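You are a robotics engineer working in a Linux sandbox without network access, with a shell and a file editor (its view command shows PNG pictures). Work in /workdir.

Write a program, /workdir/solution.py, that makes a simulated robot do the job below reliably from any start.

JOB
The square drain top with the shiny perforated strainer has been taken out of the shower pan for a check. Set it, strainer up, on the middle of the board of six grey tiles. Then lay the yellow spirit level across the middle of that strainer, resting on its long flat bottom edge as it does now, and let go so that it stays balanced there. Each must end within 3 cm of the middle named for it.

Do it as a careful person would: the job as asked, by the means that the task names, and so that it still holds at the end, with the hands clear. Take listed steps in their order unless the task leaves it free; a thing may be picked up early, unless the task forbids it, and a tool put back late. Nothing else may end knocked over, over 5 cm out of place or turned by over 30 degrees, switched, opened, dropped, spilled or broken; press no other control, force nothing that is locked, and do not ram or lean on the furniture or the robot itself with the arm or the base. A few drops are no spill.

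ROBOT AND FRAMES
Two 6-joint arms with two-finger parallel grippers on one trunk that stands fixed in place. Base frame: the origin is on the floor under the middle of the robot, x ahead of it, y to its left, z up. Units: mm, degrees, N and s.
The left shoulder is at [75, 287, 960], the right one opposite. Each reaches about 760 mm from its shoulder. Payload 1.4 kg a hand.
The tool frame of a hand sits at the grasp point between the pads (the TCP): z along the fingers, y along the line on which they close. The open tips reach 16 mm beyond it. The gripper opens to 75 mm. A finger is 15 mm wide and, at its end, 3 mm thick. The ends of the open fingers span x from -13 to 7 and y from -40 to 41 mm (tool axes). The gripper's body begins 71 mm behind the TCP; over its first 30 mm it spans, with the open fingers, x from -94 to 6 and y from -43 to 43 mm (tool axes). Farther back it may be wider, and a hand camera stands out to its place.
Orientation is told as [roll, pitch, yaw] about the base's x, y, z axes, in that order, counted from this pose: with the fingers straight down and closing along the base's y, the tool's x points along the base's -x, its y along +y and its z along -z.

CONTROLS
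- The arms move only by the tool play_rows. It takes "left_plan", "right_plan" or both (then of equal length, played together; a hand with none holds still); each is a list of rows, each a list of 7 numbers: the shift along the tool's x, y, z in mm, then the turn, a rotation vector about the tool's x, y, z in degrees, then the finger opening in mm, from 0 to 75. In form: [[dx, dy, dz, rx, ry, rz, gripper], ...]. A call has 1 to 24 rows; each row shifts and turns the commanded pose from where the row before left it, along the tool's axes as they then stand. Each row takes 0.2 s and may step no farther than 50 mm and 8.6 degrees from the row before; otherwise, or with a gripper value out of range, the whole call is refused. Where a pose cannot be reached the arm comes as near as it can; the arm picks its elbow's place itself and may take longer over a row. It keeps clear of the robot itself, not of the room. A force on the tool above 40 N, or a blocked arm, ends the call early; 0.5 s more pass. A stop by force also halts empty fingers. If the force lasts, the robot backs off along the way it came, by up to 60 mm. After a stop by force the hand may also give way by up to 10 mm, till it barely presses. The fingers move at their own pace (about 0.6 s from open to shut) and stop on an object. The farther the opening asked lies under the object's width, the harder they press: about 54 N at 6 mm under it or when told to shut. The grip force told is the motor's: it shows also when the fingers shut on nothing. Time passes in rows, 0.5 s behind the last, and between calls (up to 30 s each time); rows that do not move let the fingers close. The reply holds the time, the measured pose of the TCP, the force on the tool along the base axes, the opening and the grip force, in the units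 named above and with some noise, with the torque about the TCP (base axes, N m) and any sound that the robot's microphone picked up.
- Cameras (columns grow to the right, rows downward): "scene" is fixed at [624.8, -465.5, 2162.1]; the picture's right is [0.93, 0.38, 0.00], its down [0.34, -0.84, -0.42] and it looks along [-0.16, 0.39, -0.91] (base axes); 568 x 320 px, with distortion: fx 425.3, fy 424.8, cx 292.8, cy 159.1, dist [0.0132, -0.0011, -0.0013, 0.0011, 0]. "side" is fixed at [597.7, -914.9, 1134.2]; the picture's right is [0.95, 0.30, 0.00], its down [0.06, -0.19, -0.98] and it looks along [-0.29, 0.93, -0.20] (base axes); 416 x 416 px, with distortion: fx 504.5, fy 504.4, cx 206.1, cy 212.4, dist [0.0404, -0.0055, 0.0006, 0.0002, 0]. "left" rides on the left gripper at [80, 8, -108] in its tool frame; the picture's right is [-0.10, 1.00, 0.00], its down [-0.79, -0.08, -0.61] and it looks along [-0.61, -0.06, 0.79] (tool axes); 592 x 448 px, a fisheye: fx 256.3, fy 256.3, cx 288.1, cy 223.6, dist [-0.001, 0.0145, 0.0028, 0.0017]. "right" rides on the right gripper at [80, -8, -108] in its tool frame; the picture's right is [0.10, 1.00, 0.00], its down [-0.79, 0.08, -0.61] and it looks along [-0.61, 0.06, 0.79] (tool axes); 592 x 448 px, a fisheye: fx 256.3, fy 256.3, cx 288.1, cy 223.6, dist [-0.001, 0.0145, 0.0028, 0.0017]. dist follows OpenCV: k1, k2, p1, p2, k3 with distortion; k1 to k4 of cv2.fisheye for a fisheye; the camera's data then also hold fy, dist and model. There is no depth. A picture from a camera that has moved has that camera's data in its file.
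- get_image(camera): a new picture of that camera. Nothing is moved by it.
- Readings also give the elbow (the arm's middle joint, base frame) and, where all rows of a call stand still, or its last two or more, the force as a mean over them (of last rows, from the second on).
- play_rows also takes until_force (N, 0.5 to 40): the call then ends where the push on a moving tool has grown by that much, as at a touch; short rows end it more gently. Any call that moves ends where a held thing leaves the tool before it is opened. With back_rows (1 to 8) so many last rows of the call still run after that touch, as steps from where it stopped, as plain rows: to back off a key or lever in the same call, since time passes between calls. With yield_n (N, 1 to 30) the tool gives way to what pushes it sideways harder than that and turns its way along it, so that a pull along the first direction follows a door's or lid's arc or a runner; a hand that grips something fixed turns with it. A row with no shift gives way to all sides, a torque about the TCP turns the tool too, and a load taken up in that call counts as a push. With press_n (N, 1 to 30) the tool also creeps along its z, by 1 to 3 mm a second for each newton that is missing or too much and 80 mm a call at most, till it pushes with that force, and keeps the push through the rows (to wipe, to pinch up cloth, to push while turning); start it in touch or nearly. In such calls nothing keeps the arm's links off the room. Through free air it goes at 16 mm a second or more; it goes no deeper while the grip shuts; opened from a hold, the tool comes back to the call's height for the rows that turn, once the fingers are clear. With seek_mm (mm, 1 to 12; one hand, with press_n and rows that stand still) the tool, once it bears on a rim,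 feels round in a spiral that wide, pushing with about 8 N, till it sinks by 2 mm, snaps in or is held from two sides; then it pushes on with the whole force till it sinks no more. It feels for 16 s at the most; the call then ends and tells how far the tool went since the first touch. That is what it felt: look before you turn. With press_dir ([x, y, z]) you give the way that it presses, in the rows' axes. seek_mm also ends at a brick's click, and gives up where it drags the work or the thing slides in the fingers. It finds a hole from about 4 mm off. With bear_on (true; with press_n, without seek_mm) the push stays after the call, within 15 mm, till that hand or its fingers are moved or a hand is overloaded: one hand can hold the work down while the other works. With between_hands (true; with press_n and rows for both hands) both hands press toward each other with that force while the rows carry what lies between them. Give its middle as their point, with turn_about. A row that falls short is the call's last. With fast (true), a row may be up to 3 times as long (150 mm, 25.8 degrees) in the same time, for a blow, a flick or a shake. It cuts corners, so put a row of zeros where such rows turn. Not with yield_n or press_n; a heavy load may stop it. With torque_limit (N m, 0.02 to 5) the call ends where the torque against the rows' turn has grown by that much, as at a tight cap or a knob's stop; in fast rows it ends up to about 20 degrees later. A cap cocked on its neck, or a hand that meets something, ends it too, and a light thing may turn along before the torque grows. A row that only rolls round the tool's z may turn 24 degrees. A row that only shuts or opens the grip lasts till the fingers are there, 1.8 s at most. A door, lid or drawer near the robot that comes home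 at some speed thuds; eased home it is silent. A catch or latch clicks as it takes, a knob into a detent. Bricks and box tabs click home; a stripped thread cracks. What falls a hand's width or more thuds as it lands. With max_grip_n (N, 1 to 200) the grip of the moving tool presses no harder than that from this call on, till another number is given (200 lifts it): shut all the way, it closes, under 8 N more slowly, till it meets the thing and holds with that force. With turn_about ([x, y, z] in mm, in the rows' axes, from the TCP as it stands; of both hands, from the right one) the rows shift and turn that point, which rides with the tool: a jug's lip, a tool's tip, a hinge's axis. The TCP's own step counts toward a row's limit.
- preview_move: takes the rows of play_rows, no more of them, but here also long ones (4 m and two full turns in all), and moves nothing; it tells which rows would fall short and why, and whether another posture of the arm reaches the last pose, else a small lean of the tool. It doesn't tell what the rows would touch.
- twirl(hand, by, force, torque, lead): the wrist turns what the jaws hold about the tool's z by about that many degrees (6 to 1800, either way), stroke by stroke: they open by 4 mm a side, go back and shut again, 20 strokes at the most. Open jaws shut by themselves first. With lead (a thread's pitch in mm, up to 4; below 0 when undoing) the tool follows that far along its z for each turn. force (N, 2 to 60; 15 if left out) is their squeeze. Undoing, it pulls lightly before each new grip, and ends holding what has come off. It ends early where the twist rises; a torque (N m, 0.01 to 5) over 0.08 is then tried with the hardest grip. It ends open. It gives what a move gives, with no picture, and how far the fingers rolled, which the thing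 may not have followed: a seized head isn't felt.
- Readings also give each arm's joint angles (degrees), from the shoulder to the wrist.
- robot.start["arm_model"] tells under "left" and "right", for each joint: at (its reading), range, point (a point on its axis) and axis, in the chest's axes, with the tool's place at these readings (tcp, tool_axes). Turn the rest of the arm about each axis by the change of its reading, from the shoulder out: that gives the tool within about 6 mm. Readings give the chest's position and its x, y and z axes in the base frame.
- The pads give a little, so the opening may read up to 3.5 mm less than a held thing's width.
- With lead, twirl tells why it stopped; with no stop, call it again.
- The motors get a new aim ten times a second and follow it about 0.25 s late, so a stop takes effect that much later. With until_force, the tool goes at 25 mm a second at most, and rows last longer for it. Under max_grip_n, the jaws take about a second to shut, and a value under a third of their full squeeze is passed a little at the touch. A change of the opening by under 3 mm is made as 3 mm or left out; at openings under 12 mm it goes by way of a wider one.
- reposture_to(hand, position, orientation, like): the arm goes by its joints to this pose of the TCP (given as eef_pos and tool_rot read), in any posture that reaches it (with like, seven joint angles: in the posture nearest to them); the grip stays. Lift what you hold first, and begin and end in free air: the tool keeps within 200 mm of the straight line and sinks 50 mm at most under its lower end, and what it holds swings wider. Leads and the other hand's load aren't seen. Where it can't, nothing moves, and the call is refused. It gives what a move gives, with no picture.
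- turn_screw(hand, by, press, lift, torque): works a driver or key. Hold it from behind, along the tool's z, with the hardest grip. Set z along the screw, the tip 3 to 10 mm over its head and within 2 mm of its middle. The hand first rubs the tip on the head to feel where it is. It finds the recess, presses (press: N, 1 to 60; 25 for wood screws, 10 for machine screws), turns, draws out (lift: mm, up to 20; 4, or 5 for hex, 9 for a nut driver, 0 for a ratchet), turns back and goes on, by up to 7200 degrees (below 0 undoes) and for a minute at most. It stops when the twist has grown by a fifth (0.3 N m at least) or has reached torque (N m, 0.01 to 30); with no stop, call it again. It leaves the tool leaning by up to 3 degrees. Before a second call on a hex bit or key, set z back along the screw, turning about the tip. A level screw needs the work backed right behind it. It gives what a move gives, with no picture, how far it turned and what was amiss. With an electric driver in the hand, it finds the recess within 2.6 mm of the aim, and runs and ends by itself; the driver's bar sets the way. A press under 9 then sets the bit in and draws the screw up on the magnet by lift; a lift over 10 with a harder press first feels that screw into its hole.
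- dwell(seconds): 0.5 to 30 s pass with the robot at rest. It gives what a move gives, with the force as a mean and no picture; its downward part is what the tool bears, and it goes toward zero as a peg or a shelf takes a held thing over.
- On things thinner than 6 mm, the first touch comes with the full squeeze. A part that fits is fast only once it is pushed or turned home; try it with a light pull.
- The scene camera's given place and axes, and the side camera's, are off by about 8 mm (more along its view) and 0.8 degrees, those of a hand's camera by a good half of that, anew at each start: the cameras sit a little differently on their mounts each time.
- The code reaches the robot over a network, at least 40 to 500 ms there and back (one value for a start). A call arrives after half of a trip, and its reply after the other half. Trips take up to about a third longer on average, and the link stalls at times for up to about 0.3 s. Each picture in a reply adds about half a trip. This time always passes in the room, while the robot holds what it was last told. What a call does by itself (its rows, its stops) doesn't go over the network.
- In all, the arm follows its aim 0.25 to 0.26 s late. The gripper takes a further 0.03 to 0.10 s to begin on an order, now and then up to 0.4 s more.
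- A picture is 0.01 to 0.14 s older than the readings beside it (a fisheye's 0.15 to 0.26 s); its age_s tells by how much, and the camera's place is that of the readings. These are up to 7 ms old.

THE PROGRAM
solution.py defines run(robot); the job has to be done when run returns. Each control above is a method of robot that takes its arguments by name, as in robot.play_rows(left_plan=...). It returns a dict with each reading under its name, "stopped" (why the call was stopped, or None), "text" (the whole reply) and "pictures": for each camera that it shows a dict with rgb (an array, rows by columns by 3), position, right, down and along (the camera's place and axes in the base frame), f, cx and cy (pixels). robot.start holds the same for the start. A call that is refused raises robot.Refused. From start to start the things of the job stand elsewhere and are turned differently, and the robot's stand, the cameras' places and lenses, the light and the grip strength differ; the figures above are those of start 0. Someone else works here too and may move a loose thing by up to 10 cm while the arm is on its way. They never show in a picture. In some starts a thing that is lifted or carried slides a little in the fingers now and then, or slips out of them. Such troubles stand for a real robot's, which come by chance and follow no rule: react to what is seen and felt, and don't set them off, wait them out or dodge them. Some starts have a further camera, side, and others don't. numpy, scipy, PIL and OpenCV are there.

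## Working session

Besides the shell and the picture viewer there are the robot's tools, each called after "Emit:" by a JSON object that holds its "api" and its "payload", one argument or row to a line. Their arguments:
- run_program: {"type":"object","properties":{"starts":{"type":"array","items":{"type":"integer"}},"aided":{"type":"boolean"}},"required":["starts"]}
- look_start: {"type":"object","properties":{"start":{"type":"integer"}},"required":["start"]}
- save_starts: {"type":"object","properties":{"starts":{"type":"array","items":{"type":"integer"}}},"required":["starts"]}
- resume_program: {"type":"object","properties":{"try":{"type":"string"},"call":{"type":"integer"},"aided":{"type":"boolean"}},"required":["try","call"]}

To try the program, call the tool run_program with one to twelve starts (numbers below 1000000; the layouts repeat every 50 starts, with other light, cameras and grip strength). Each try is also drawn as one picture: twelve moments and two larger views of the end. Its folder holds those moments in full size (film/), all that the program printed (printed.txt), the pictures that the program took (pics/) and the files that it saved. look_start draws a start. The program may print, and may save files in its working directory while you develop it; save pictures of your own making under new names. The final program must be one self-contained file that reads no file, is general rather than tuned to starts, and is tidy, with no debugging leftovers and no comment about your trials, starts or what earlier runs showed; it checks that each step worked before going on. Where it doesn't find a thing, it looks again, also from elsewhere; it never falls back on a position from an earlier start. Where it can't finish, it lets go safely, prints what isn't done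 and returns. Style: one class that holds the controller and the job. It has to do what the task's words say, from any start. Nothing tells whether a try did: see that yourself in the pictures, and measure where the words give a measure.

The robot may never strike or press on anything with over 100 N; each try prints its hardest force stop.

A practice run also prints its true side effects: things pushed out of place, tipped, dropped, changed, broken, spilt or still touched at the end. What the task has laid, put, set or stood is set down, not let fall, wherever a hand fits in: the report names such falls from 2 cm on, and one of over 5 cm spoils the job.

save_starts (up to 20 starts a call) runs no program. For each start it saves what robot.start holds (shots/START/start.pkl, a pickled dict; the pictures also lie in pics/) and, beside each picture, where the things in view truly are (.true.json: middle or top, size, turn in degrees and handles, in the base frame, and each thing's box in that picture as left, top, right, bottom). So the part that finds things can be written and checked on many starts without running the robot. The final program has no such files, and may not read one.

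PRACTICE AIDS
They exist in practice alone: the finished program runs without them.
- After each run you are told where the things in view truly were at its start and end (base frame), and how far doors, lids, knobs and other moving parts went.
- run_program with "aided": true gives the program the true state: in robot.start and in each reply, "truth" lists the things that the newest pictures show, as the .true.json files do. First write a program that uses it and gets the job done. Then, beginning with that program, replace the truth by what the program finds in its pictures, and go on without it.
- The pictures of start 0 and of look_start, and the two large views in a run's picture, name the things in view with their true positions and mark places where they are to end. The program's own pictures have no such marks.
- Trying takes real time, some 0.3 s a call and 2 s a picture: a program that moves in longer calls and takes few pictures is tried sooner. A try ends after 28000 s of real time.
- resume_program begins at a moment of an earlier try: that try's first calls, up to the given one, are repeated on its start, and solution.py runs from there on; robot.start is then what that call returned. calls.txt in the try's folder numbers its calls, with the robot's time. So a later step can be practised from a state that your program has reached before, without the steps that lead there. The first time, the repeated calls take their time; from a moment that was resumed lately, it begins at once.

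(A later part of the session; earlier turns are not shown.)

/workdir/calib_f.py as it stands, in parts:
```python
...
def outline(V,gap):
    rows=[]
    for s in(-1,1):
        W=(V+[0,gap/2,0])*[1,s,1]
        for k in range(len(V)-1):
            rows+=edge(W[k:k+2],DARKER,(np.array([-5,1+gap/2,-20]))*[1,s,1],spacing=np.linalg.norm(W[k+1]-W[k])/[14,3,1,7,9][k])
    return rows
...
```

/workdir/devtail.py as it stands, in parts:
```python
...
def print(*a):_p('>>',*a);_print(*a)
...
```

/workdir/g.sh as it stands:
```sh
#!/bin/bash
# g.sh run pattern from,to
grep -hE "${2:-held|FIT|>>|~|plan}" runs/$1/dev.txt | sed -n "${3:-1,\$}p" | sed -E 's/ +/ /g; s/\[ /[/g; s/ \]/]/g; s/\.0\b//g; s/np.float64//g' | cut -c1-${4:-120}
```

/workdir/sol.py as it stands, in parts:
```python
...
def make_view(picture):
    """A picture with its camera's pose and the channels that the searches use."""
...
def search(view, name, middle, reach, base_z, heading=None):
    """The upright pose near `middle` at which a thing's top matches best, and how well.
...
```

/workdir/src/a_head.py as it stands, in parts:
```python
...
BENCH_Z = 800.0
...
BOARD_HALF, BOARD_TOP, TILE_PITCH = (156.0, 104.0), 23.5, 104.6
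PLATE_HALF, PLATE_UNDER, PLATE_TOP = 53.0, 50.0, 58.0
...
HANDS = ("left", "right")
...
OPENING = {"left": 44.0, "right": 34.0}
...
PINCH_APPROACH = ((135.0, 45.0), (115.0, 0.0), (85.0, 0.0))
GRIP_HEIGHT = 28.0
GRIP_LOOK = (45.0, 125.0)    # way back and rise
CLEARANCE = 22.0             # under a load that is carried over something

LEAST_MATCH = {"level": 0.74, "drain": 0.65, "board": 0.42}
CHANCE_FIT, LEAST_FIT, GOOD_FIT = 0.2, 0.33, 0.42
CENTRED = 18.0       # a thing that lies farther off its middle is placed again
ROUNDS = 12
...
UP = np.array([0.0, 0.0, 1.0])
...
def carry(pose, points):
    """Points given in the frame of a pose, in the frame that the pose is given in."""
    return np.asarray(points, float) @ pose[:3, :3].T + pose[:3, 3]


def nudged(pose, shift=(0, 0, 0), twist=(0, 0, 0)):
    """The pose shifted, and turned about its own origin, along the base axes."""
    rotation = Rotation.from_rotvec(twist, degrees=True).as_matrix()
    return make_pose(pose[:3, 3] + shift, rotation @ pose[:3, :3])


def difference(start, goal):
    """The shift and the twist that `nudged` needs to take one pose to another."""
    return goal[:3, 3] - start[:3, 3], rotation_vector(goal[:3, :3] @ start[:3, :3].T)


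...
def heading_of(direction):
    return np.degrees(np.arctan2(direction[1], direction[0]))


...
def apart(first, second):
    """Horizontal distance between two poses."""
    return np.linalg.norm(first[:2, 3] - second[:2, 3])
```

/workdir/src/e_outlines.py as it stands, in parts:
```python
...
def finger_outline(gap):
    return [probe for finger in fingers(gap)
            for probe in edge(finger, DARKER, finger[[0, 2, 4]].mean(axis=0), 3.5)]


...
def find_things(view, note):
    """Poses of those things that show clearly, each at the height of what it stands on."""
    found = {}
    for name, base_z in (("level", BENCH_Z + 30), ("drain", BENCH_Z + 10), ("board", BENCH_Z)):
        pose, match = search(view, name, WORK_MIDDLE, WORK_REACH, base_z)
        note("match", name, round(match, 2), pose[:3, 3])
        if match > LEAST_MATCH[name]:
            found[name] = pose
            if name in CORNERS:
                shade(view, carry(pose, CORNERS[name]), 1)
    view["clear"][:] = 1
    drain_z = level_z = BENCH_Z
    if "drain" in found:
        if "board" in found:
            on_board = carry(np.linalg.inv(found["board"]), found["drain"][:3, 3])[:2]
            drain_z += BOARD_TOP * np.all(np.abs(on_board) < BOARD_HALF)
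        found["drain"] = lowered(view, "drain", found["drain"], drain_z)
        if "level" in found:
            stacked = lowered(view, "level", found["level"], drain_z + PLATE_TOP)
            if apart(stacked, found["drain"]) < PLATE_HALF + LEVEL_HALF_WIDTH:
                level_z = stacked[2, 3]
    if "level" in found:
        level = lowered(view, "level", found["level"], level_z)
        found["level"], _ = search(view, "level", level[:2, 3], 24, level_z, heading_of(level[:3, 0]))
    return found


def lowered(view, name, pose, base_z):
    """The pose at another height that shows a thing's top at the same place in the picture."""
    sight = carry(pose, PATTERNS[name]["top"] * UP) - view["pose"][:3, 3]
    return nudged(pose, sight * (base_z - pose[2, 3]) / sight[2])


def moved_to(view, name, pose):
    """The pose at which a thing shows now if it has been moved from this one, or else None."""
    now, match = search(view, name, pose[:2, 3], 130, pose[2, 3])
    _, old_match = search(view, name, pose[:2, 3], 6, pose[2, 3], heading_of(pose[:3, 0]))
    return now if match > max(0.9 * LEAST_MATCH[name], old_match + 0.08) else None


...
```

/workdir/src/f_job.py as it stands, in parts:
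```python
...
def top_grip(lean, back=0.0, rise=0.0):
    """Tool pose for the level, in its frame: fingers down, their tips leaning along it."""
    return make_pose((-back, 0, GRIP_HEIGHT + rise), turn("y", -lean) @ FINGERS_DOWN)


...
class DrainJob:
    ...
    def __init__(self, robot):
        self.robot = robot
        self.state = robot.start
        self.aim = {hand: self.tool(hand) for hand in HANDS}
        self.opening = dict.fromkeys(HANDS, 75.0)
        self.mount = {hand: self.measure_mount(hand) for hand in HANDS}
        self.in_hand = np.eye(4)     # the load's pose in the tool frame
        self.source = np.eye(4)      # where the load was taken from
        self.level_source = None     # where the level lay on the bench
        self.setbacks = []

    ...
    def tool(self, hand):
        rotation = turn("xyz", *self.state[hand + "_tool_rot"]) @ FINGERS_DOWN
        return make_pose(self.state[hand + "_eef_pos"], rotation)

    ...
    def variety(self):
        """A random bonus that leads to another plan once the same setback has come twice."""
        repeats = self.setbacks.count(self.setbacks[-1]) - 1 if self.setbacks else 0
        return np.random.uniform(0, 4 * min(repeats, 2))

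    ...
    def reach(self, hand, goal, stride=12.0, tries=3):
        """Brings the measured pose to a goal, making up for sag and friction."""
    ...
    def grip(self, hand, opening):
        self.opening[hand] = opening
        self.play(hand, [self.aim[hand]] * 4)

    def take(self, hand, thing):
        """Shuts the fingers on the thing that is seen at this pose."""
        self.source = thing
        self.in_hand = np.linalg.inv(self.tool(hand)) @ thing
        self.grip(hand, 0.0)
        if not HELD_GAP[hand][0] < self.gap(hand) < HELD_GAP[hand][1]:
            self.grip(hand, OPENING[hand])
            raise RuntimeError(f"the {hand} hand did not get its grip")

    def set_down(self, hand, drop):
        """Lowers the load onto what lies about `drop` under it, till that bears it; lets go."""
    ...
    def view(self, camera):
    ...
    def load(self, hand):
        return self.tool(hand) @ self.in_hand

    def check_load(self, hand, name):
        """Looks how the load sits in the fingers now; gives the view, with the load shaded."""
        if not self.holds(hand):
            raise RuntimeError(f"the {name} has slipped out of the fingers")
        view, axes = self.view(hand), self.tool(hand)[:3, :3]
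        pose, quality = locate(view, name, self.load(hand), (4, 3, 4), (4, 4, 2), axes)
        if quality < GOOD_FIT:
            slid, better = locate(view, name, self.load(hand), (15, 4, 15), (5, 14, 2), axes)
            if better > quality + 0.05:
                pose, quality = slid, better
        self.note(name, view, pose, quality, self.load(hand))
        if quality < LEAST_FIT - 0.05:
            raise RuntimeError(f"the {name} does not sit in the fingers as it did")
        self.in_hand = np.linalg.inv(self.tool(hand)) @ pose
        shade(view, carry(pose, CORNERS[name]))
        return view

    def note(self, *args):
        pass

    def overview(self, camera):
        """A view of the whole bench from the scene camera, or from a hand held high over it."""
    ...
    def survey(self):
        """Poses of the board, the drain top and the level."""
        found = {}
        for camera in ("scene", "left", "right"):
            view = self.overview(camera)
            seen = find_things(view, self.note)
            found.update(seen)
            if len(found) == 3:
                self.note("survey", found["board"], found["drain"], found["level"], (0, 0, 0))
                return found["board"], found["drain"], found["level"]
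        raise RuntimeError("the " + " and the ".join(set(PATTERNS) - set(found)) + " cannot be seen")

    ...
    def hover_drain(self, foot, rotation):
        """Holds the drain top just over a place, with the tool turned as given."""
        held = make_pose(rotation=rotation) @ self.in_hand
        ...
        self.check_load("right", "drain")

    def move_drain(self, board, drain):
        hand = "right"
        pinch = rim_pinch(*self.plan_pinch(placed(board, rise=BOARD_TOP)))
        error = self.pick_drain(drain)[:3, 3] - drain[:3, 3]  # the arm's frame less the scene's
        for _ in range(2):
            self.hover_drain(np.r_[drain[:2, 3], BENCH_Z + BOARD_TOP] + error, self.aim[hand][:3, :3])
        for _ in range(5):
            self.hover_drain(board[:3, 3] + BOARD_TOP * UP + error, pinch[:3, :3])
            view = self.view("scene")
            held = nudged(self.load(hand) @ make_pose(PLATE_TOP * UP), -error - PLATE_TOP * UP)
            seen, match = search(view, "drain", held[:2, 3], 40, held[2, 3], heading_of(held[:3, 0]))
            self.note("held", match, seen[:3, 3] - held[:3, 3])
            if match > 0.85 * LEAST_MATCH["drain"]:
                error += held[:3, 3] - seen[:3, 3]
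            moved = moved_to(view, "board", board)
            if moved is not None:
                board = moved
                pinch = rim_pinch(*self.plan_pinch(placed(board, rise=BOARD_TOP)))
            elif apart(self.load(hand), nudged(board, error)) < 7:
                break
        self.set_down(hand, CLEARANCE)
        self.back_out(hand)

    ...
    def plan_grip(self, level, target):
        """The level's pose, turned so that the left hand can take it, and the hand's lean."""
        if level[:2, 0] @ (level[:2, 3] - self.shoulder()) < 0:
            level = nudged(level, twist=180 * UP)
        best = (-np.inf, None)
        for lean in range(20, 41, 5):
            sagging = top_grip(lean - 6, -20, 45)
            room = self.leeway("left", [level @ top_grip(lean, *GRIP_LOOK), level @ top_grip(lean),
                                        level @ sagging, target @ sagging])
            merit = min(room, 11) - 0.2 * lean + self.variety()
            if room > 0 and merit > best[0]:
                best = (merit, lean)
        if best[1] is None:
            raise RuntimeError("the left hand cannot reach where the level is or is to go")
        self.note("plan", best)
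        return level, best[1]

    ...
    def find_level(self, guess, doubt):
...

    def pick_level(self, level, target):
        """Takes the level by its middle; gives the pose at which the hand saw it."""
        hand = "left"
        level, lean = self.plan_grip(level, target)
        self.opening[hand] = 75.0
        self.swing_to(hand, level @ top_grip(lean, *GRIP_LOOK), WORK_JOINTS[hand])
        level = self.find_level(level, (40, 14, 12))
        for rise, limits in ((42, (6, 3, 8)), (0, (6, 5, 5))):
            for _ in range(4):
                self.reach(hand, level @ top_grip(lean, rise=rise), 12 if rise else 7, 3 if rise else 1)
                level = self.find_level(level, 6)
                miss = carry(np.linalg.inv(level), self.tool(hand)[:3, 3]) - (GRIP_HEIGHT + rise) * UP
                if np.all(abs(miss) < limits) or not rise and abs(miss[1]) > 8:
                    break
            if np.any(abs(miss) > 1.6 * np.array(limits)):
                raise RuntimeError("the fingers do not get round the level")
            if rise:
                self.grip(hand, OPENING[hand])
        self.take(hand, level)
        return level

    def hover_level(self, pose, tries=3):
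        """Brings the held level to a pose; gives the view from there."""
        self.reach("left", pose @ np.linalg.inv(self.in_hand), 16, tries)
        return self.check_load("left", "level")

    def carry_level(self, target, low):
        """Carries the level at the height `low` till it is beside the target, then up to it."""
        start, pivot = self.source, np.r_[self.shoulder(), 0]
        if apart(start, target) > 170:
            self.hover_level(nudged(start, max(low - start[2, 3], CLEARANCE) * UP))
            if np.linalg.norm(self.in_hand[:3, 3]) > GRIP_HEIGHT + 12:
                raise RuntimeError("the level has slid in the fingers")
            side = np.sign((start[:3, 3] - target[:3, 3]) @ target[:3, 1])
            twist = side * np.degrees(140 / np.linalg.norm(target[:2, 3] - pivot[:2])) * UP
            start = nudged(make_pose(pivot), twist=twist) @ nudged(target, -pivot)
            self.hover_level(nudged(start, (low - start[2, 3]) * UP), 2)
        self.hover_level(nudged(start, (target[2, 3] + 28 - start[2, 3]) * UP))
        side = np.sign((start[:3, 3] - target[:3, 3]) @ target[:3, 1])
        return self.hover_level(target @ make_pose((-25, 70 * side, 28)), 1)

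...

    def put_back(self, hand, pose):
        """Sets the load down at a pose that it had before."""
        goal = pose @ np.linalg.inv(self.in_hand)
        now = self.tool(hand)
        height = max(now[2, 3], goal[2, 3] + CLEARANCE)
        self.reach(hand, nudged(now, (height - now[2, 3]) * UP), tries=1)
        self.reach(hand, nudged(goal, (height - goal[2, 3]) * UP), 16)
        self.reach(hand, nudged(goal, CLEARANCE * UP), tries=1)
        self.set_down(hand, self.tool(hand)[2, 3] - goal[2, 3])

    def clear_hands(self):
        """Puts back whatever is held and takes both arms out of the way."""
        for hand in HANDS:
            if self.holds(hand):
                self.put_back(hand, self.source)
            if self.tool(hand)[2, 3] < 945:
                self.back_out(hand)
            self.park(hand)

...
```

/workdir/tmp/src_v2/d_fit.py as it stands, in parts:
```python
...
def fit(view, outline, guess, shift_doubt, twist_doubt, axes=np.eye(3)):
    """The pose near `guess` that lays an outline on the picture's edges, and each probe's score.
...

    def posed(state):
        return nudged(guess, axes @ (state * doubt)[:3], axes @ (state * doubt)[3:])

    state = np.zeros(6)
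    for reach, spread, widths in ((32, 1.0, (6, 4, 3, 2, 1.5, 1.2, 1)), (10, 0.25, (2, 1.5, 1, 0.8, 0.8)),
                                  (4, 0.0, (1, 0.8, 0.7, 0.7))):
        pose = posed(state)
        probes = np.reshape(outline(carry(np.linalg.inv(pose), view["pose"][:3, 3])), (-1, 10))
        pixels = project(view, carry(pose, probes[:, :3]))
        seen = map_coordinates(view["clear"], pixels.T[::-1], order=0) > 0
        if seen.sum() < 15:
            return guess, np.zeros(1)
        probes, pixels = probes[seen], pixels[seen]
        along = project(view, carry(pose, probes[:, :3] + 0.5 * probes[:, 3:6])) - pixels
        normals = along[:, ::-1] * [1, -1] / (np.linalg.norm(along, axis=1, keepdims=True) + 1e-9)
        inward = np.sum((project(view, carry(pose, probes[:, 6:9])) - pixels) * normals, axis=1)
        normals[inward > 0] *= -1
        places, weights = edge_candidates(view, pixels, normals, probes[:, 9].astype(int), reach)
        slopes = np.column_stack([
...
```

```bash
cd /workdir && python - <<'EOF'
s=open('src/f_job.py').read()
def rep(a,b):
    global s
    assert s.count(a)==1,a
    s=s.replace(a,b)
def between(a,b,new):
    global s
    i=s.index(a);j=s.index(b,i);s=s[:i]+new+s[j:]
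rep('top_grip(lean - 6, -20, 45)','top_grip(lean - 4, -15, 40)')
rep('merit = min(room, 11) - 0.2 * lean + self.variety()','merit = min(room, 11) - (lean - 20) ** 2 / 35 + self.variety()')
between('        for rise, limits in ((42','    def hover_level','''        for _ in range(5):
            self.reach(hand, level @ top_grip(lean, rise=42))
            level = self.find_level(level, 6)
            miss = carry(np.linalg.inv(level), self.tool(hand)[:3, 3]) - (GRIP_HEIGHT + 42) * UP
            if np.all(abs(miss) < (8, 3.5, 8)):
                break
        else:
            raise RuntimeError("the fingers do not get over the level")
        self.grip(hand, OPENING[hand])
        self.reach(hand, level @ top_grip(lean), 7, 2)
        self.take(hand, level)
        return level

''')
rep('if quality < LEAST_FIT - 0.05:','if quality < 0.75 * LEAST_FIT:')
between('            view = self.overview(camera)','            if len(found) == 3','''            seen = find_things(self.overview(camera), self.note)
            both = [name for name in ("drain", "board") if name in found and name in seen]
            offset = found[both[0]][:3, 3] - seen[both[0]][:3, 3] if both else np.zeros(3)
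            found = {name: nudged(pose, offset * (1, 1, 0)) for name, pose in seen.items()} | found
''')
open('src/f_job.py','w').write(s)
s=open('src/e_outlines.py').read()
rep('''    return now if match > max(0.9 * LEAST_MATCH[name], old_match + 0.08) else None''','''    clearly = match > max(0.9 * LEAST_MATCH[name], old_match + 0.08)
    return now if clearly and apart(now, pose) > 12 else None''')
open('src/e_outlines.py','w').write(s)
s=open('src/a_head.py').read()
rep('"drain": 0.65','"drain": 0.59')
open('src/a_head.py','w').write(s)
s=open('src/d_fit.py').read()
rep('''        seen = map_coordinates(view["clear"], pixels.T[::-1], order=0) > 0
''','''        sights = probes[:, :3] - eye
        across = np.linalg.norm(np.cross(sights, probes[:, 3:6]), axis=1) / np.linalg.norm(sights, axis=1)
        seen = (map_coordinates(view["clear"], pixels.T[::-1], order=0) > 0) & (across > 0.2)
''')
rep('''        probes = np.reshape(outline(carry(np.linalg.inv(pose), view["pose"][:3, 3])), (-1, 10))
''','''        eye = carry(np.linalg.inv(pose), view["pose"][:3, 3])
        probes = np.reshape(outline(eye), (-1, 10))
''')
open('src/d_fit.py','w').write(s)
EOF
./build.sh; OMP_NUM_THREADS=1 timeout 575 python t23.py orig; OMP_NUM_THREADS=1 timeout 570 python t19.py | awk '{print $1,$9}' | tr '\n' ';'; ./g.sh 013_start79 '' '14,$' | head -30; python - <<'EOF'
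from dv import *
Q=[]
for f in sorted(glob.glob('shots/*/start.pkl'))[::6]:
    st=pickle.load(open(f,'rb'))
    for h in HANDS:Q.append(fit(make_view(st['pictures'][h]),lambda e:finger_outline(75),tool(st,h),4,.4)[1].mean())
print('mount',np.round(100*np.percentile(Q,[0,5,50,100])))
EOF
```

```text
orig 58 held [23.3 42.1 48.8] free [43.5 50.5 56.7] 19 43.329006511799584
0 20;1 25;2 20;3 25;4 20;5 20;6 20;7 25;8 25;9 25;10 25;11 20;12 25;13 20;14 20;15 25;16 20;17 20;18 20;19 20;20 20;21 20;22 20;23 20;24 20;25 20;26 30;27 20;28 20;29 20; NOTE held 0.9262868165969849 [-6. 0. 0.]
 ~ square [449, 58, 875] -53 tilt 5
 FIT#39 drain q0.47 [451.9 54.3 844.3] yaw 116 up [1.3 5.7] d [0. -0.2 0.1] e [3.6 -0.8 -1.9]
 NOTE held 0.8863046765327454 [0. 2. 0.]
 ~ square [451, 59, 852] -52 tilt 0
 NOTE plan (7, 20)
 FIT#56 level q0.51 [529.4 238.6 809.7] yaw 1 up [0.5 1.2] d [-5.9 -9.3 9.7] e [-2.4 -2.9 10.2]
 FIT#59 level q0.60 [534.3 238.2 801.9] yaw 1 up [-0.7 1.2] d [4.9 -1.3 -7.8] e [2. -3.3 2.4]
 FIT#62 level q0.53 [535.1 240.9 801.] yaw 2 up [-1.1 1.4] d [0.8 1.7 -0.8] e [2.6 -0.6 1.5]
 ~ torped [532, 240, 822] 0 tilt 2
 ~ torped [531, 239, 842] 0 tilt 2
 FIT#68 level q0.56 [534. 239.5 824.4] yaw 2 up [-3. -1.9] d [-0.2 -2.4 -21.9] e [1.9 -0.3 3.9]
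>> Setback: the level has slid in the fingers.
>> Setback: the left arm was stopped: stopped in row 1 (left hand): the held thing left the tool; the commanded pose is 
 ~ torped [535, 238, 822] 1 tilt 0
 NOTE plan (7, 20)
 FIT#75 level q0.49 [540.4 235.6 803.2] yaw 2 up [-0.9 -2.] d [5. -12.4 3.2] e [5.1 -3.2 2.7]
 FIT#78 level q0.59 [537.8 234. 801.5] yaw 2 up [-0.8 1.8] d [-2.7 -0.1 -1.6] e [2.5 -3.3 1.]
 FIT#81 level q0.54 [537.4 235.6 801.3] yaw 2 up [-1. 1.2] d [-0.3 0.2 -0.2] e [2. -1.9 0.8]
 FIT#83 level q0.52 [537.4 235.7 801.5] yaw 2 up [-1.2 1.2] d [0. -0.8 0.3] e [2. -1.9 1.]
 ~ torped [535, 237, 822] 1 tilt 2
 ~ torped [536, 236, 866] 0 tilt 1
 FIT#88 level q0.51 [539.5 233.9 846.9] yaw 2 up [-1. 0.9] d [1.5 -1.9 0.9] e [3.1 -1.8 2.4]
 ~ torped [506, 189, 864] -15 tilt 3
 FIT#92 level q0.56 [509.4 185.8 844.6] yaw -13 up [-2.7 0.3] d [0.2 0.5 -5.6] e [2.3 -3.1 2.1]
 ~ torped [507, 187, 924] -15 tilt 2
 FIT#96 level q0.53 [512.4 184.3 904.4] yaw -13 up [-3.1 1.6] d [2. -1.3 -7.2] e [4.2 -2.1 1.9]
 ~ torped [468, 137, 925] -31 tilt 2
 FIT#99 level q0.60 [469.9 133.3 905.7] yaw -30 up [-1.1 -1.1] d [0.2 1.7 0.3] e [1.5 -4.1 2.2]
 FIT#99 drain q0.44 [455.2 50.2 826.1] yaw 28 up [-0.4 1.1] d [0.8 -7.3 1.1] e [4. -8.3 3.1]
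mount [58. 61. 63. 66.]
```

```bash
cd /workdir && python - <<'EOF'
s=open('src/f_job.py').read()
def rep(a,b):
    global s
    assert s.count(a)==1,a
    s=s.replace(a,b)
def between(a,b,new):
    global s
    i=s.index(a);j=s.index(b,i);s=s[:i]+new+s[j:]
rep('''        self.in_hand = np.eye(4)     # the load's pose in the tool frame
''','''        self.grasp = np.eye(4)       # the load's pose in the tool frame when it was taken
        self.in_hand = np.eye(4)     # the same when it was last seen
''')
rep("self.in_hand = np.linalg.inv(self.tool(hand)) @ thing","self.grasp = self.in_hand = np.linalg.inv(self.tool(hand)) @ thing")
rep('(15, 4, 15), (5, 14, 2), axes)','*SLIDE_DOUBT[name], axes)')
rep('''    def note(self''','''    def require_firm_hold(self, name):
        shift, twist = difference(np.linalg.inv(self.grasp), np.linalg.inv(self.in_hand))
        if np.linalg.norm(shift) > 12 or np.linalg.norm(twist) > 18:
            raise RuntimeError(f"the {name} has slid in the fingers")

    def note(self''')
rep('''        for _ in range(2):
            self.hover_drain(np.r_[drain[:2, 3], BENCH_Z + BOARD_TOP] + error, self.aim[hand][:3, :3])
''','''        rotation = self.aim[hand][:3, :3]
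        for _ in range(2):
            self.hover_drain(np.r_[drain[:2, 3], BENCH_Z + BOARD_TOP] + error, rotation)
            self.require_firm_hold("drain")
''')
rep('''            if np.linalg.norm(self.in_hand[:3, 3]) > GRIP_HEIGHT + 12:
                raise RuntimeError("the level has slid in the fingers")
''','''            self.require_firm_hold("level")
''')
rep('''            self.hover_level(nudged(start, (low - start[2, 3]) * UP), 2)
''','''            self.hover_level(nudged(start, (low - start[2, 3]) * UP), 2)
            self.require_firm_hold("level")
''')
between('    def put_back','    def clear_hands','''    def put_back(self, hand, pose):
        """Sets the load down at a pose that it had before."""
        now, goal = self.tool(hand), pose @ np.linalg.inv(self.grasp)
        if apart(now, goal) > 20:
            height = max(now[2, 3], goal[2, 3]) + CLEARANCE
            self.reach(hand, nudged(now, (height - now[2, 3]) * UP), tries=1)
            self.reach(hand, nudged(goal, (height - goal[2, 3]) * UP), 16, 2)
        self.set_down(hand, self.tool(hand)[2, 3] - goal[2, 3])

''')
open('src/f_job.py','w').write(s)
s=open('src/a_head.py').read()
rep('GRIP_HEIGHT = 28.0','GRIP_HEIGHT = 26.0')
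rep('CENTRED =','SLIDE_DOUBT = {"level": ((15, 3, 15), (3, 14, 2)), "drain": ((10, 10, 12), (14, 12, 4))}\nCENTRED =')
open('src/a_head.py','w').write(s)
s=open('src/e_outlines.py').read()
between('    drain_z = level_z = BENCH_Z','def lowered','''    for name in ("drain", "level"):
        if name in found:
            found[name] = lowered(view, name, found[name], BENCH_Z)
            for support, half, top in (("board", BOARD_HALF, BOARD_TOP), ("drain", PLATE_HALF + 10, PLATE_TOP)):
                if support in found and support != name:
                    raised = lowered(view, name, found[name], found[support][2, 3] + top)
                    if np.all(abs(carry(np.linalg.inv(found[support]), raised[:3, 3])[:2]) < half):
                        found[name] = raised
    if "level" in found:
        level = found["level"]
        found["level"], _ = search(view, "level", level[:2, 3], 24, level[2, 3], heading_of(level[:3, 0]))
    return found


''')
open('src/e_outlines.py','w').write(s)
s=open('src/f_job.py').read()
s=s.replace('rise=42','rise=44').replace('GRIP_HEIGHT + 42','GRIP_HEIGHT + 44')
open('src/f_job.py','w').write(s)
EOF
./build.sh
```

```text
(no output)
```

Emit:
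{"api": "run_program", "payload": {
  "starts": [50,60,76,77,51,52,54,56,57,58,59,61],
  "aided": true
}}

```text
start 50: the program ran to its end; ended at 167 s after 97 calls; force stops 0; side effects: none; picture: runs/014_start50/film.png
truly, at the start (base frame, mm): square drain top middle [530.0, -220.0, 829.0], turned -90.0 degrees; tiled sample board middle [481.0, 65.0, 812.0], turned 85.0 degrees; torpedo level middle [496.0, 420.0, 821.0], turned 0.0 degrees; cement board middle [480.0, -705.0, 806.0], turned -90.0 degrees; chrome strainer middle [530.0, -220.0, 856.0], turned -90.0 degrees
truly, at the end (base frame, mm): square drain top middle [483.0, 69.0, 852.0], turned -58.0 degrees; tiled sample board middle [481.0, 65.0, 812.0], turned 85.0 degrees; torpedo level middle [480.0, 70.0, 903.0], turned -29.0 degrees; cement board middle [480.0, -705.0, 806.0], turned -90.0 degrees; direction switch middle [436.0, -855.0, 827.0], slid to 0.0 (shut 0.0, open 14.0)
truly, parts that move: direction switch slides from 0 (shut) to 14 (open) mm: 0 at the start, 0 to 0 on the way, 0 at the end; gauge power button slides from 0 (shut) to 2 (open) mm: -0 at the start, -0 to -0 on the way, -0 at the end
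Done: the drain top stands on the board, with the level across it.

start 60: the program ran to its end; ended at 193 s after 96 calls; force stops 0; side effects: none; picture: runs/014_start60/film.png
truly, at the start (base frame, mm): square drain top middle [530.0, -220.0, 829.0], turned -90.0 degrees; tiled sample board middle [448.0, -18.0, 812.0], turned 179.0 degrees; torpedo level middle [416.0, 230.0, 821.0], turned 0.0 degrees; cement board middle [480.0, -705.0, 806.0], turned -90.0 degrees; chrome strainer middle [530.0, -220.0, 856.0], turned -90.0 degrees
truly, at the end (base frame, mm): square drain top middle [452.0, -12.0, 852.0], turned -64.0 degrees; tiled sample board middle [448.0, -18.0, 812.0], turned 179.0 degrees; torpedo level middle [452.0, -15.0, 903.0], turned -37.0 degrees; cement board middle [480.0, -705.0, 806.0], turned -90.0 degrees
truly, parts that move: direction switch slides from 0 (shut) to 14 (open) mm: 0 at the start, 0 to 0 on the way, 0 at the end; drain collar turns from -2 (shut) to 2 (open) degrees: -0.9 at the start, -0.9 to -0.9 on the way, -0.9 at the end; thread seat turns from -2 (shut) to 2 (open) degrees: 0.7 at the start, 0.7 to 0.7 on the way, 0.7 at the end
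Done: the drain top stands on the board, with the level across it.

start 76: the program ran to its end; ended at 212 s after 127 calls; force stops 0; side effects: none; picture: runs/014_start76/film.png
truly, at the start (base frame, mm): square drain top middle [580.0, -270.0, 829.0], turned -90.0 degrees; tiled sample board middle [489.0, -15.0, 812.0], turned -32.0 degrees; torpedo level middle [486.0, 241.0, 821.0], turned 0.0 degrees; chrome strainer middle [580.0, -270.0, 856.0], turned -90.0 degrees; cement board middle [530.0, -755.0, 806.0], turned -90.0 degrees
truly, at the end (base frame, mm): square drain top middle [491.0, -16.0, 852.0], turned -59.0 degrees; tiled sample board middle [489.0, -15.0, 812.0], turned -32.0 degrees; torpedo level middle [491.0, -9.0, 903.0], turned -36.0 degrees; cement board middle [530.0, -755.0, 806.0], turned -90.0 degrees
truly, parts that move: gauge power button slides from 0 (shut) to 2 (open) mm: -0 at the start, -0 to -0 on the way, -0 at the end
Setback: something is in the way of the left hand.
Done: the drain top stands on the board, with the level across it.

start 77: the program ran to its end; ended at 173 s after 98 calls; force stops 0; side effects: none; picture: runs/014_start77/film.png
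truly, at the start (base frame, mm): square drain top middle [480.0, -170.0, 829.0], turned -90.0 degrees; tiled sample board middle [357.0, 68.0, 812.0], turned -2.0 degrees; torpedo level middle [399.0, 481.0, 821.0], turned 0.0 degrees; front left screw middle [310.0, -585.0, 798.0], turned -90.0 degrees; cement board middle [430.0, -655.0, 806.0], turned -90.0 degrees; chrome strainer middle [480.0, -170.0, 856.0], turned -90.0 degrees; front right screw middle [310.0, -725.0, 798.0], turned -90.0 degrees; height block middle [625.0, -325.0, 806.0], turned -12.0 degrees; direction switch middle [386.0, -805.0, 827.0], slid to 0.0 (shut 0.0, open 14.0)
truly, at the end (base frame, mm): square drain top middle [359.0, 69.0, 852.0], turned -52.0 degrees; tiled sample board middle [357.0, 68.0, 812.0], turned -2.0 degrees; torpedo level middle [358.0, 69.0, 903.0], turned -38.0 degrees; cement board middle [430.0, -655.0, 806.0], turned -90.0 degrees; direction switch middle [386.0, -805.0, 827.0], slid to 0.0 (shut 0.0, open 14.0); cordless driver middle [370.0, -886.0, 826.0], turned 6.0 degrees; clutch ring middle [437.0, -829.0, 827.0], turned to 0.0 degrees (shut 0.0, open 180.0); driver chuck middle [470.0, -826.0, 827.0], turned to 0.0 degrees (shut 0.0, open 360.0)
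truly, parts that move: direction switch slides from 0 (shut) to 14 (open) mm: 0 at the start, 0 to 0 on the way, 0 at the end; clutch ring turns from 0 (shut) to 180 (open) degrees: 0 at the start, 0 to 0 on the way, 0 at the end; driver trigger slides from 0 (shut) to 8 (open) mm: -0 at the start, -0 to -0 on the way, -0 at the end; driver chuck turns from 0 (shut) to 360 (open) degrees: 0 at the start, 0 to 0 on the way, 0 at the end; gauge power button slides from 0 (shut) to 2 (open) mm: -0 at the start, -0 to -0 on the way, -0 at the end
Done: the drain top stands on the board, with the level across it.

start 51: the program ran to its end; ended at 180 s after 93 calls; force stops 0; side effects: none; picture: runs/014_start51/film.png
truly, at the start (base frame, mm): square drain top middle [580.0, -170.0, 829.0], turned -90.0 degrees; tiled sample board middle [500.0, 139.0, 812.0], turned 69.0 degrees; torpedo level middle [542.0, 463.0, 821.0], turned 0.0 degrees; cement board middle [530.0, -655.0, 806.0], turned -90.0 degrees; chrome strainer middle [580.0, -170.0, 856.0], turned -90.0 degrees
truly, at the end (base frame, mm): square drain top middle [500.0, 143.0, 852.0], turned -58.0 degrees; tiled sample board middle [500.0, 139.0, 812.0], turned 69.0 degrees; torpedo level middle [499.0, 141.0, 903.0], turned -19.0 degrees; cement board middle [530.0, -655.0, 806.0], turned -90.0 degrees; direction switch middle [486.0, -805.0, 827.0], slid to 0.0 (shut 0.0, open 14.0); cordless driver middle [470.0, -886.0, 826.0], turned 6.0 degrees
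truly, parts that move: direction switch slides from 0 (shut) to 14 (open) mm: 0 at the start, 0 to 0 on the way, 0 at the end; gauge power button slides from 0 (shut) to 2 (open) mm: -0 at the start, -0 to -0 on the way, -0 at the end
Done: the drain top stands on the board, with the level across it.

start 52: the program ran to its end; ended at 225 s after 110 calls; force stops 0; side effects: none; picture: runs/014_start52/film.png
truly, at the start (base frame, mm): square drain top middle [580.0, -220.0, 829.0], turned -90.0 degrees; tiled sample board middle [477.0, 112.0, 812.0], turned -164.0 degrees; torpedo level middle [544.0, 347.0, 821.0], turned 0.0 degrees; cement board middle [530.0, -705.0, 806.0], turned -90.0 degrees; chrome strainer middle [580.0, -220.0, 856.0], turned -90.0 degrees
truly, at the end (base frame, mm): square drain top middle [486.0, 119.0, 852.0], turned -61.0 degrees; tiled sample board middle [477.0, 112.0, 812.0], turned -164.0 degrees; torpedo level middle [479.0, 117.0, 903.0], turned -21.0 degrees; cement board middle [530.0, -705.0, 806.0], turned -90.0 degrees
truly, parts that move: gauge power button slides from 0 (shut) to 2 (open) mm: -0 at the start, -0 to -0 on the way, -0 at the end; direction switch slides from 0 (shut) to 14 (open) mm: 0 at the start, 0 to 0 on the way, 0 at the end
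Setback: the left arm was stopped: stopped in row 3 (left hand): the held thing left the tool; the commanded pose is now the measured one.
Done: the drain top stands on the board, with the level across it.

start 54: the program ran to its end; ended at 242 s after 120 calls; force stops 0; side effects: none; picture: runs/014_start54/film.png
truly, at the start (base frame, mm): square drain top middle [530.0, -170.0, 829.0], turned -90.0 degrees; tiled sample board middle [455.0, 103.0, 812.0], turned 176.0 degrees; torpedo level middle [386.0, 297.0, 821.0], turned 0.0 degrees; cement board middle [480.0, -655.0, 806.0], turned -90.0 degrees; chrome strainer middle [530.0, -170.0, 856.0], turned -90.0 degrees; direction switch middle [436.0, -805.0, 827.0], slid to 0.0 (shut 0.0, open 14.0)
truly, at the end (base frame, mm): square drain top middle [453.0, 112.0, 852.0], turned -60.0 degrees; tiled sample board middle [455.0, 103.0, 812.0], turned 176.0 degrees; torpedo level middle [454.0, 112.0, 903.0], turned -27.0 degrees; cement board middle [480.0, -655.0, 806.0], turned -90.0 degrees; direction switch middle [436.0, -805.0, 827.0], slid to 0.0 (shut 0.0, open 14.0); cordless driver middle [420.0, -886.0, 826.0], turned 6.0 degrees; clutch ring middle [487.0, -829.0, 827.0], turned to 0.0 degrees (shut 0.0, open 180.0)
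truly, parts that move: direction switch slides from 0 (shut) to 14 (open) mm: 0 at the start, 0 to 0 on the way, 0 at the end; clutch ring turns from 0 (shut) to 180 (open) degrees: 0 at the start, 0 to 0 on the way, 0 at the end; driver trigger slides from 0 (shut) to 8 (open) mm: -0 at the start, -0 to -0 on the way, -0 at the end; driver chuck turns from 0 (shut) to 360 (open) degrees: 0 at the start, 0 to 0 on the way, 0 at the end
Setback: the level has slid in the fingers.
Done: the drain top stands on the board, with the level across it.

start 56: the program ran to its end; ended at 176 s after 97 calls; force stops 0; side effects: none; picture: runs/014_start56/film.png
truly, at the start (base frame, mm): square drain top middle [530.0, -270.0, 829.0], turned -90.0 degrees; tiled sample board middle [433.0, 27.0, 812.0], turned -124.0 degrees; torpedo level middle [427.0, 370.0, 821.0], turned 0.0 degrees; chrome strainer middle [530.0, -270.0, 856.0], turned -90.0 degrees; cement board middle [480.0, -755.0, 806.0], turned -90.0 degrees
truly, at the end (base frame, mm): square drain top middle [436.0, 35.0, 852.0], turned -42.0 degrees; tiled sample board middle [433.0, 27.0, 812.0], turned -124.0 degrees; torpedo level middle [436.0, 37.0, 903.0], turned -38.0 degrees; cement board middle [480.0, -755.0, 806.0], turned -90.0 degrees
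truly, parts that move: gauge power button slides from 0 (shut) to 2 (open) mm: -0 at the start, -0 to -0 on the way, -0 at the end
Done: the drain top stands on the board, with the level across it.

start 57: the program ran to its end; ended at 159 s after 92 calls; force stops 0; side effects: none; picture: runs/014_start57/film.png
truly, at the start (base frame, mm): square drain top middle [580.0, -220.0, 829.0], turned -90.0 degrees; tiled sample board middle [505.0, 63.0, 812.0], turned -11.0 degrees; torpedo level middle [457.0, 289.0, 821.0], turned 0.0 degrees; cement board middle [530.0, -705.0, 806.0], turned -90.0 degrees; chrome strainer middle [580.0, -220.0, 856.0], turned -90.0 degrees
truly, at the end (base frame, mm): square drain top middle [510.0, 65.0, 852.0], turned -61.0 degrees; tiled sample board middle [505.0, 63.0, 812.0], turned -11.0 degrees; torpedo level middle [509.0, 62.0, 903.0], turned -27.0 degrees; cement board middle [530.0, -705.0, 806.0], turned -90.0 degrees
truly, parts that move: gauge power button slides from 0 (shut) to 2 (open) mm: -0 at the start, -0 to -0 on the way, -0 at the end
Done: the drain top stands on the board, with the level across it.

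start 58: the program ran to its end; ended at 181 s after 91 calls; force stops 0; side effects: none; picture: runs/014_start58/film.png
truly, at the start (base frame, mm): square drain top middle [580.0, -220.0, 829.0], turned -90.0 degrees; tiled sample board middle [491.0, 78.0, 812.0], turned 169.0 degrees; torpedo level middle [503.0, 380.0, 821.0], turned 0.0 degrees; cement board middle [530.0, -705.0, 806.0], turned -90.0 degrees; chrome strainer middle [580.0, -220.0, 856.0], turned -90.0 degrees
truly, at the end (base frame, mm): square drain top middle [495.0, 85.0, 852.0], turned -60.0 degrees; tiled sample board middle [491.0, 78.0, 812.0], turned 169.0 degrees; torpedo level middle [493.0, 83.0, 903.0], turned -28.0 degrees; cement board middle [530.0, -705.0, 806.0], turned -90.0 degrees
truly, parts that move: gauge power button slides from 0 (shut) to 2 (open) mm: -0 at the start, -0 to -0 on the way, -0 at the end
Done: the drain top stands on the board, with the level across it.

start 59: the program ran to its end; ended at 174 s after 97 calls; force stops 0; side effects: none; picture: runs/014_start59/film.png
truly, at the start (base frame, mm): square drain top middle [580.0, -220.0, 829.0], turned -90.0 degrees; tiled sample board middle [497.0, 59.0, 812.0], turned 180.0 degrees; torpedo level middle [482.0, 346.0, 821.0], turned 0.0 degrees; cement board middle [530.0, -705.0, 806.0], turned -90.0 degrees; chrome strainer middle [580.0, -220.0, 856.0], turned -90.0 degrees
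truly, at the end (base frame, mm): square drain top middle [496.0, 60.0, 852.0], turned -60.0 degrees; tiled sample board middle [497.0, 59.0, 812.0], turned 180.0 degrees; torpedo level middle [496.0, 62.0, 903.0], turned -26.0 degrees; cement board middle [530.0, -705.0, 806.0], turned -90.0 degrees
truly, parts that move: gauge power button slides from 0 (shut) to 2 (open) mm: -0 at the start, -0 to -0 on the way, -0 at the end; direction switch slides from 0 (shut) to 14 (open) mm: 0 at the start, 0 to 0 on the way, 0 at the end
Done: the drain top stands on the board, with the level across it.

start 61: the program ran to its end; ended at 280 s after 162 calls; force stops 0; side effects: none; picture: runs/014_start61/film.png
truly, at the start (base frame, mm): square drain top middle [530.0, -220.0, 829.0], turned -90.0 degrees; tiled sample board middle [426.0, 98.0, 812.0], turned 155.0 degrees; torpedo level middle [443.0, 359.0, 821.0], turned 0.0 degrees; chrome strainer middle [530.0, -220.0, 856.0], turned -90.0 degrees; cement board middle [480.0, -705.0, 806.0], turned -90.0 degrees
truly, at the end (base frame, mm): square drain top middle [430.0, 98.0, 852.0], turned -43.0 degrees; tiled sample board middle [426.0, 98.0, 812.0], turned 155.0 degrees; torpedo level middle [431.0, 98.0, 903.0], turned -30.0 degrees; cement board middle [480.0, -705.0, 806.0], turned -90.0 degrees
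truly, parts that move: direction switch slides from 0 (shut) to 14 (open) mm: 0 at the start, 0 to 0 on the way, 0 at the end; gauge power button slides from 0 (shut) to 2 (open) mm: -0 at the start, -0 to -0 on the way, -0 at the end
Setback: the left arm was stopped: stopped in row 1 (left hand): the held thing left the tool; the commanded pose is now the measured one.
Setback: the left arm was stopped: stopped in row 2 (left hand): the held thing left the tool; the commanded pose is now the measured one.
Setback: the left arm was stopped: stopped in row 1 (left hand): the held thing left the tool; the commanded pose is now the measured one.
Setback: the level has slid in the fingers.
Done: the drain top stands on the board, with the level across it.
```

```bash
cd /workdir && ls && wc -l src/*.py && cat build.sh && cat src/a_head.py src/b_vision.py
```

```text
build.sh
calib.py
calib_f.py
cam.py
crops.py
devbase.py
devtail.py
dv.py
exp1.py
exp2.py
exp3.py
g.sh
kin.py
ls_truth.py
mkbench.py
montage.py
ov.py
pics
runs
shots
show.sh
sol.py
solution.py
src
start0
summ.py
t1.py
t10.py
t11.py
t12.py
t13.py
t14.py
t15.py
t16.py
t17.py
t18.py
t19.py
t2.py
t20.py
t21.py
t22.py
t23.py
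t24.py
t25.py
t3.py
t4.py
t5.py
t6.py
t7.py
t8.py
t9.py
tmp
truecam.py
  106 src/a_head.py
   43 src/b_vision.py
   90 src/c_search.py
  108 src/d_fit.py
  142 src/e_outlines.py
  503 src/f_job.py
  992 total
#!/bin/bash
cd /workdir; cat src/[a-z]_*.py > sol.py; cat sol.py devtail.py > solution.py
"""Set the drain top on the tile board, then balance the spirit level on its strainer.

The drain top is wider than the gripper, so the right hand pinches its rim from the side.
The left hand takes the level from above. The scene camera finds the things and checks the
result; the hand cameras guide each approach. Lengths are in mm, angles in degrees, and poses
are 4 x 4 matrices in the base frame. A thing's pose lies at the middle of its underside.
"""
import cv2
import numpy as np
from scipy.ndimage import correlate1d, map_coordinates
from scipy.optimize import least_squares
from scipy.spatial.transform import Rotation

BENCH_Z = 800.0
WORK_MIDDLE, WORK_REACH = (470.0, 100.0), (290.0, 540.0)

BOARD_HALF, BOARD_TOP, TILE_PITCH = (156.0, 104.0), 23.5, 104.6
PLATE_HALF, PLATE_UNDER, PLATE_TOP = 53.0, 50.0, 58.0
STRAINER_HALF, STRAINER_UNDER = 50.5, 55.5
STUB_RADIUS, HOLE_HALF, HOLE_PITCH = 35.0, 3.1, 9.85
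HOLES = [(HOLE_PITCH * i, HOLE_PITCH * j) for i in range(-3, 4) for j in range(-3, 4)
         if i * i + j * j <= 10]
LEVEL_HALF, LEVEL_HALF_WIDTH, LEVEL_TOP = 125.0, 11.0, 42.5
LEVEL_RIDGE = np.array([[125, 7.2, 28.5], [52.5, 11, 41.5], [20, 11, 41.5]])  # from an end to the vial

HANDS = ("left", "right")
JOINTS = [0, 1, 3, 4, 5, 6]  # the third reading belongs to no joint
STRETCH_CAUTION = np.array([1, 1, 3, 1, 1, 1])  # the elbow needs more room than the others
PARK_JOINTS = np.array([-60.0, 5, 90, 75, 90, 0])
WORK_JOINTS = {"left": np.array([0.0, 40, 60, 50, 90, 0]),
               "right": np.array([0.0, 45, 115, -50, 35, 70])}
OVERVIEWS = {"left": (330.0, 220.0, 1030.0), "right": (330.0, -120.0, 1030.0)}
MOST_LEAD = 25.0     # how far a command may lie from its goal to make up for sag
BLOCKED_LAG = {"left": 18.0, "right": 12.0}
BEARING_LAG = 20.0   # a descent falls this far behind only if something holds the load up

OPENING = {"left": 44.0, "right": 34.0}
HELD_GAP = {"left": (15.0, 26.0), "right": (5.0, 14.0)}
PINCH_DISTANCE, PINCH_HEIGHT = 56.0, 53.5
PINCH_LOOK = (95.0, 135.0)   # distance and rise
PINCH_APPROACH = ((135.0, 45.0), (115.0, 0.0), (85.0, 0.0))
GRIP_HEIGHT = 26.0
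GRIP_LOOK = (45.0, 125.0)    # way back and rise
CLEARANCE = 22.0             # under a load that is carried over something

LEAST_MATCH = {"level": 0.74, "drain": 0.59, "board": 0.42}
CHANCE_FIT, LEAST_FIT, GOOD_FIT = 0.2, 0.33, 0.42
SLIDE_DOUBT = {"level": ((15, 3, 15), (3, 14, 2)), "drain": ((10, 10, 12), (14, 12, 4))}
CENTRED = 18.0       # a thing that lies farther off its middle is placed again
ROUNDS = 12

DARKER, LIGHTER, YELLOWER, PALER, OTHER = range(5)  # how an edge's inner side differs

UP = np.array([0.0, 0.0, 1.0])
FINGERS_DOWN = np.diag([-1.0, 1.0, -1.0])


# ---------------------------------------------------------------- geometry

def make_pose(position=(0, 0, 0), rotation=np.eye(3)):
    pose = np.eye(4)
    pose[:3, :3], pose[:3, 3] = rotation, position
    return pose


def turn(axes, *angles):
    """Rotation matrix for turns about the named fixed axes, in their order."""
    return Rotation.from_euler(axes, np.squeeze(angles), degrees=True).as_matrix()


def rotation_vector(rotation):
    return Rotation.from_matrix(rotation).as_rotvec(degrees=True)


def carry(pose, points):
    """Points given in the frame of a pose, in the frame that the pose is given in."""
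    return np.asarray(points, float) @ pose[:3, :3].T + pose[:3, 3]


def nudged(pose, shift=(0, 0, 0), twist=(0, 0, 0)):
    """The pose shifted, and turned about its own origin, along the base axes."""
    rotation = Rotation.from_rotvec(twist, degrees=True).as_matrix()
    return make_pose(pose[:3, 3] + shift, rotation @ pose[:3, :3])


def difference(start, goal):
    """The shift and the twist that `nudged` needs to take one pose to another."""
    return goal[:3, 3] - start[:3, 3], rotation_vector(goal[:3, :3] @ start[:3, :3].T)


def placed(pose, heading=0.0, rise=0.0):
    """An upright pose over the origin of another."""
    return make_pose(pose[:3, 3] + rise * UP, turn("z", heading))


def heading_of(direction):
    return np.degrees(np.arctan2(direction[1], direction[0]))


def pitch_of(pose):
    return -np.degrees(np.arcsin(pose[2, 0]))


def apart(first, second):
    """Horizontal distance between two poses."""
    return np.linalg.norm(first[:2, 3] - second[:2, 3])


# ---------------------------------------------------------------- pictures

def make_view(picture):
    """A picture with its camera's pose and the channels that the searches use."""
    rgb = picture["rgb"].astype(np.float32)
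    axes = np.column_stack([picture["right"], picture["down"], picture["along"]])
    return dict(
        picture,
        pose=make_pose(picture["position"], Rotation.from_matrix(axes).as_matrix()),
        rgb=rgb,
        light=np.log(rgb.mean(axis=2) + 20),
        yellow=(rgb[..., :2].min(axis=2) - rgb[..., 2]) / (rgb.max(axis=2) + 20),
        clear=np.ones(rgb.shape[:2], np.float32),
    )


def project(view, points):
    """Pixels at which base-frame points show."""
    x, y, z = np.moveaxis(carry(np.linalg.inv(view["pose"]), points), -1, 0)
    k = np.r_[view.get("dist", ()), np.zeros(5)]
    if view.get("model") == "fisheye":
        radius = np.hypot(x, y) + 1e-9
        angle = np.arctan2(radius, z)
        gain = angle * np.polyval([k[3], k[2], k[1], k[0], 1], angle ** 2) / radius
        u, v = x * gain, y * gain
    else:
        x, y = x / np.maximum(z, 1), y / np.maximum(z, 1)
        r2 = np.minimum(x * x + y * y, 3)
        gain = np.polyval([k[4], k[1], k[0], 1], r2)
        u = x * gain + 2 * k[2] * x * y + k[3] * (r2 + 2 * x * x)
        v = y * gain + 2 * k[3] * x * y + k[2] * (r2 + 2 * y * y)
    return np.stack([view["f"] * u + view["cx"], view.get("fy", view["f"]) * v + view["cy"]], -1)


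def sample(image, pixels, border=cv2.BORDER_REPLICATE):
    """Values of an image at a two-dimensional array of pixels."""
    return cv2.remap(image, pixels.astype(np.float32), None, cv2.INTER_LINEAR, borderMode=border)


def blur(image, sigma):
    return cv2.GaussianBlur(image, (0, 0), sigma)
```

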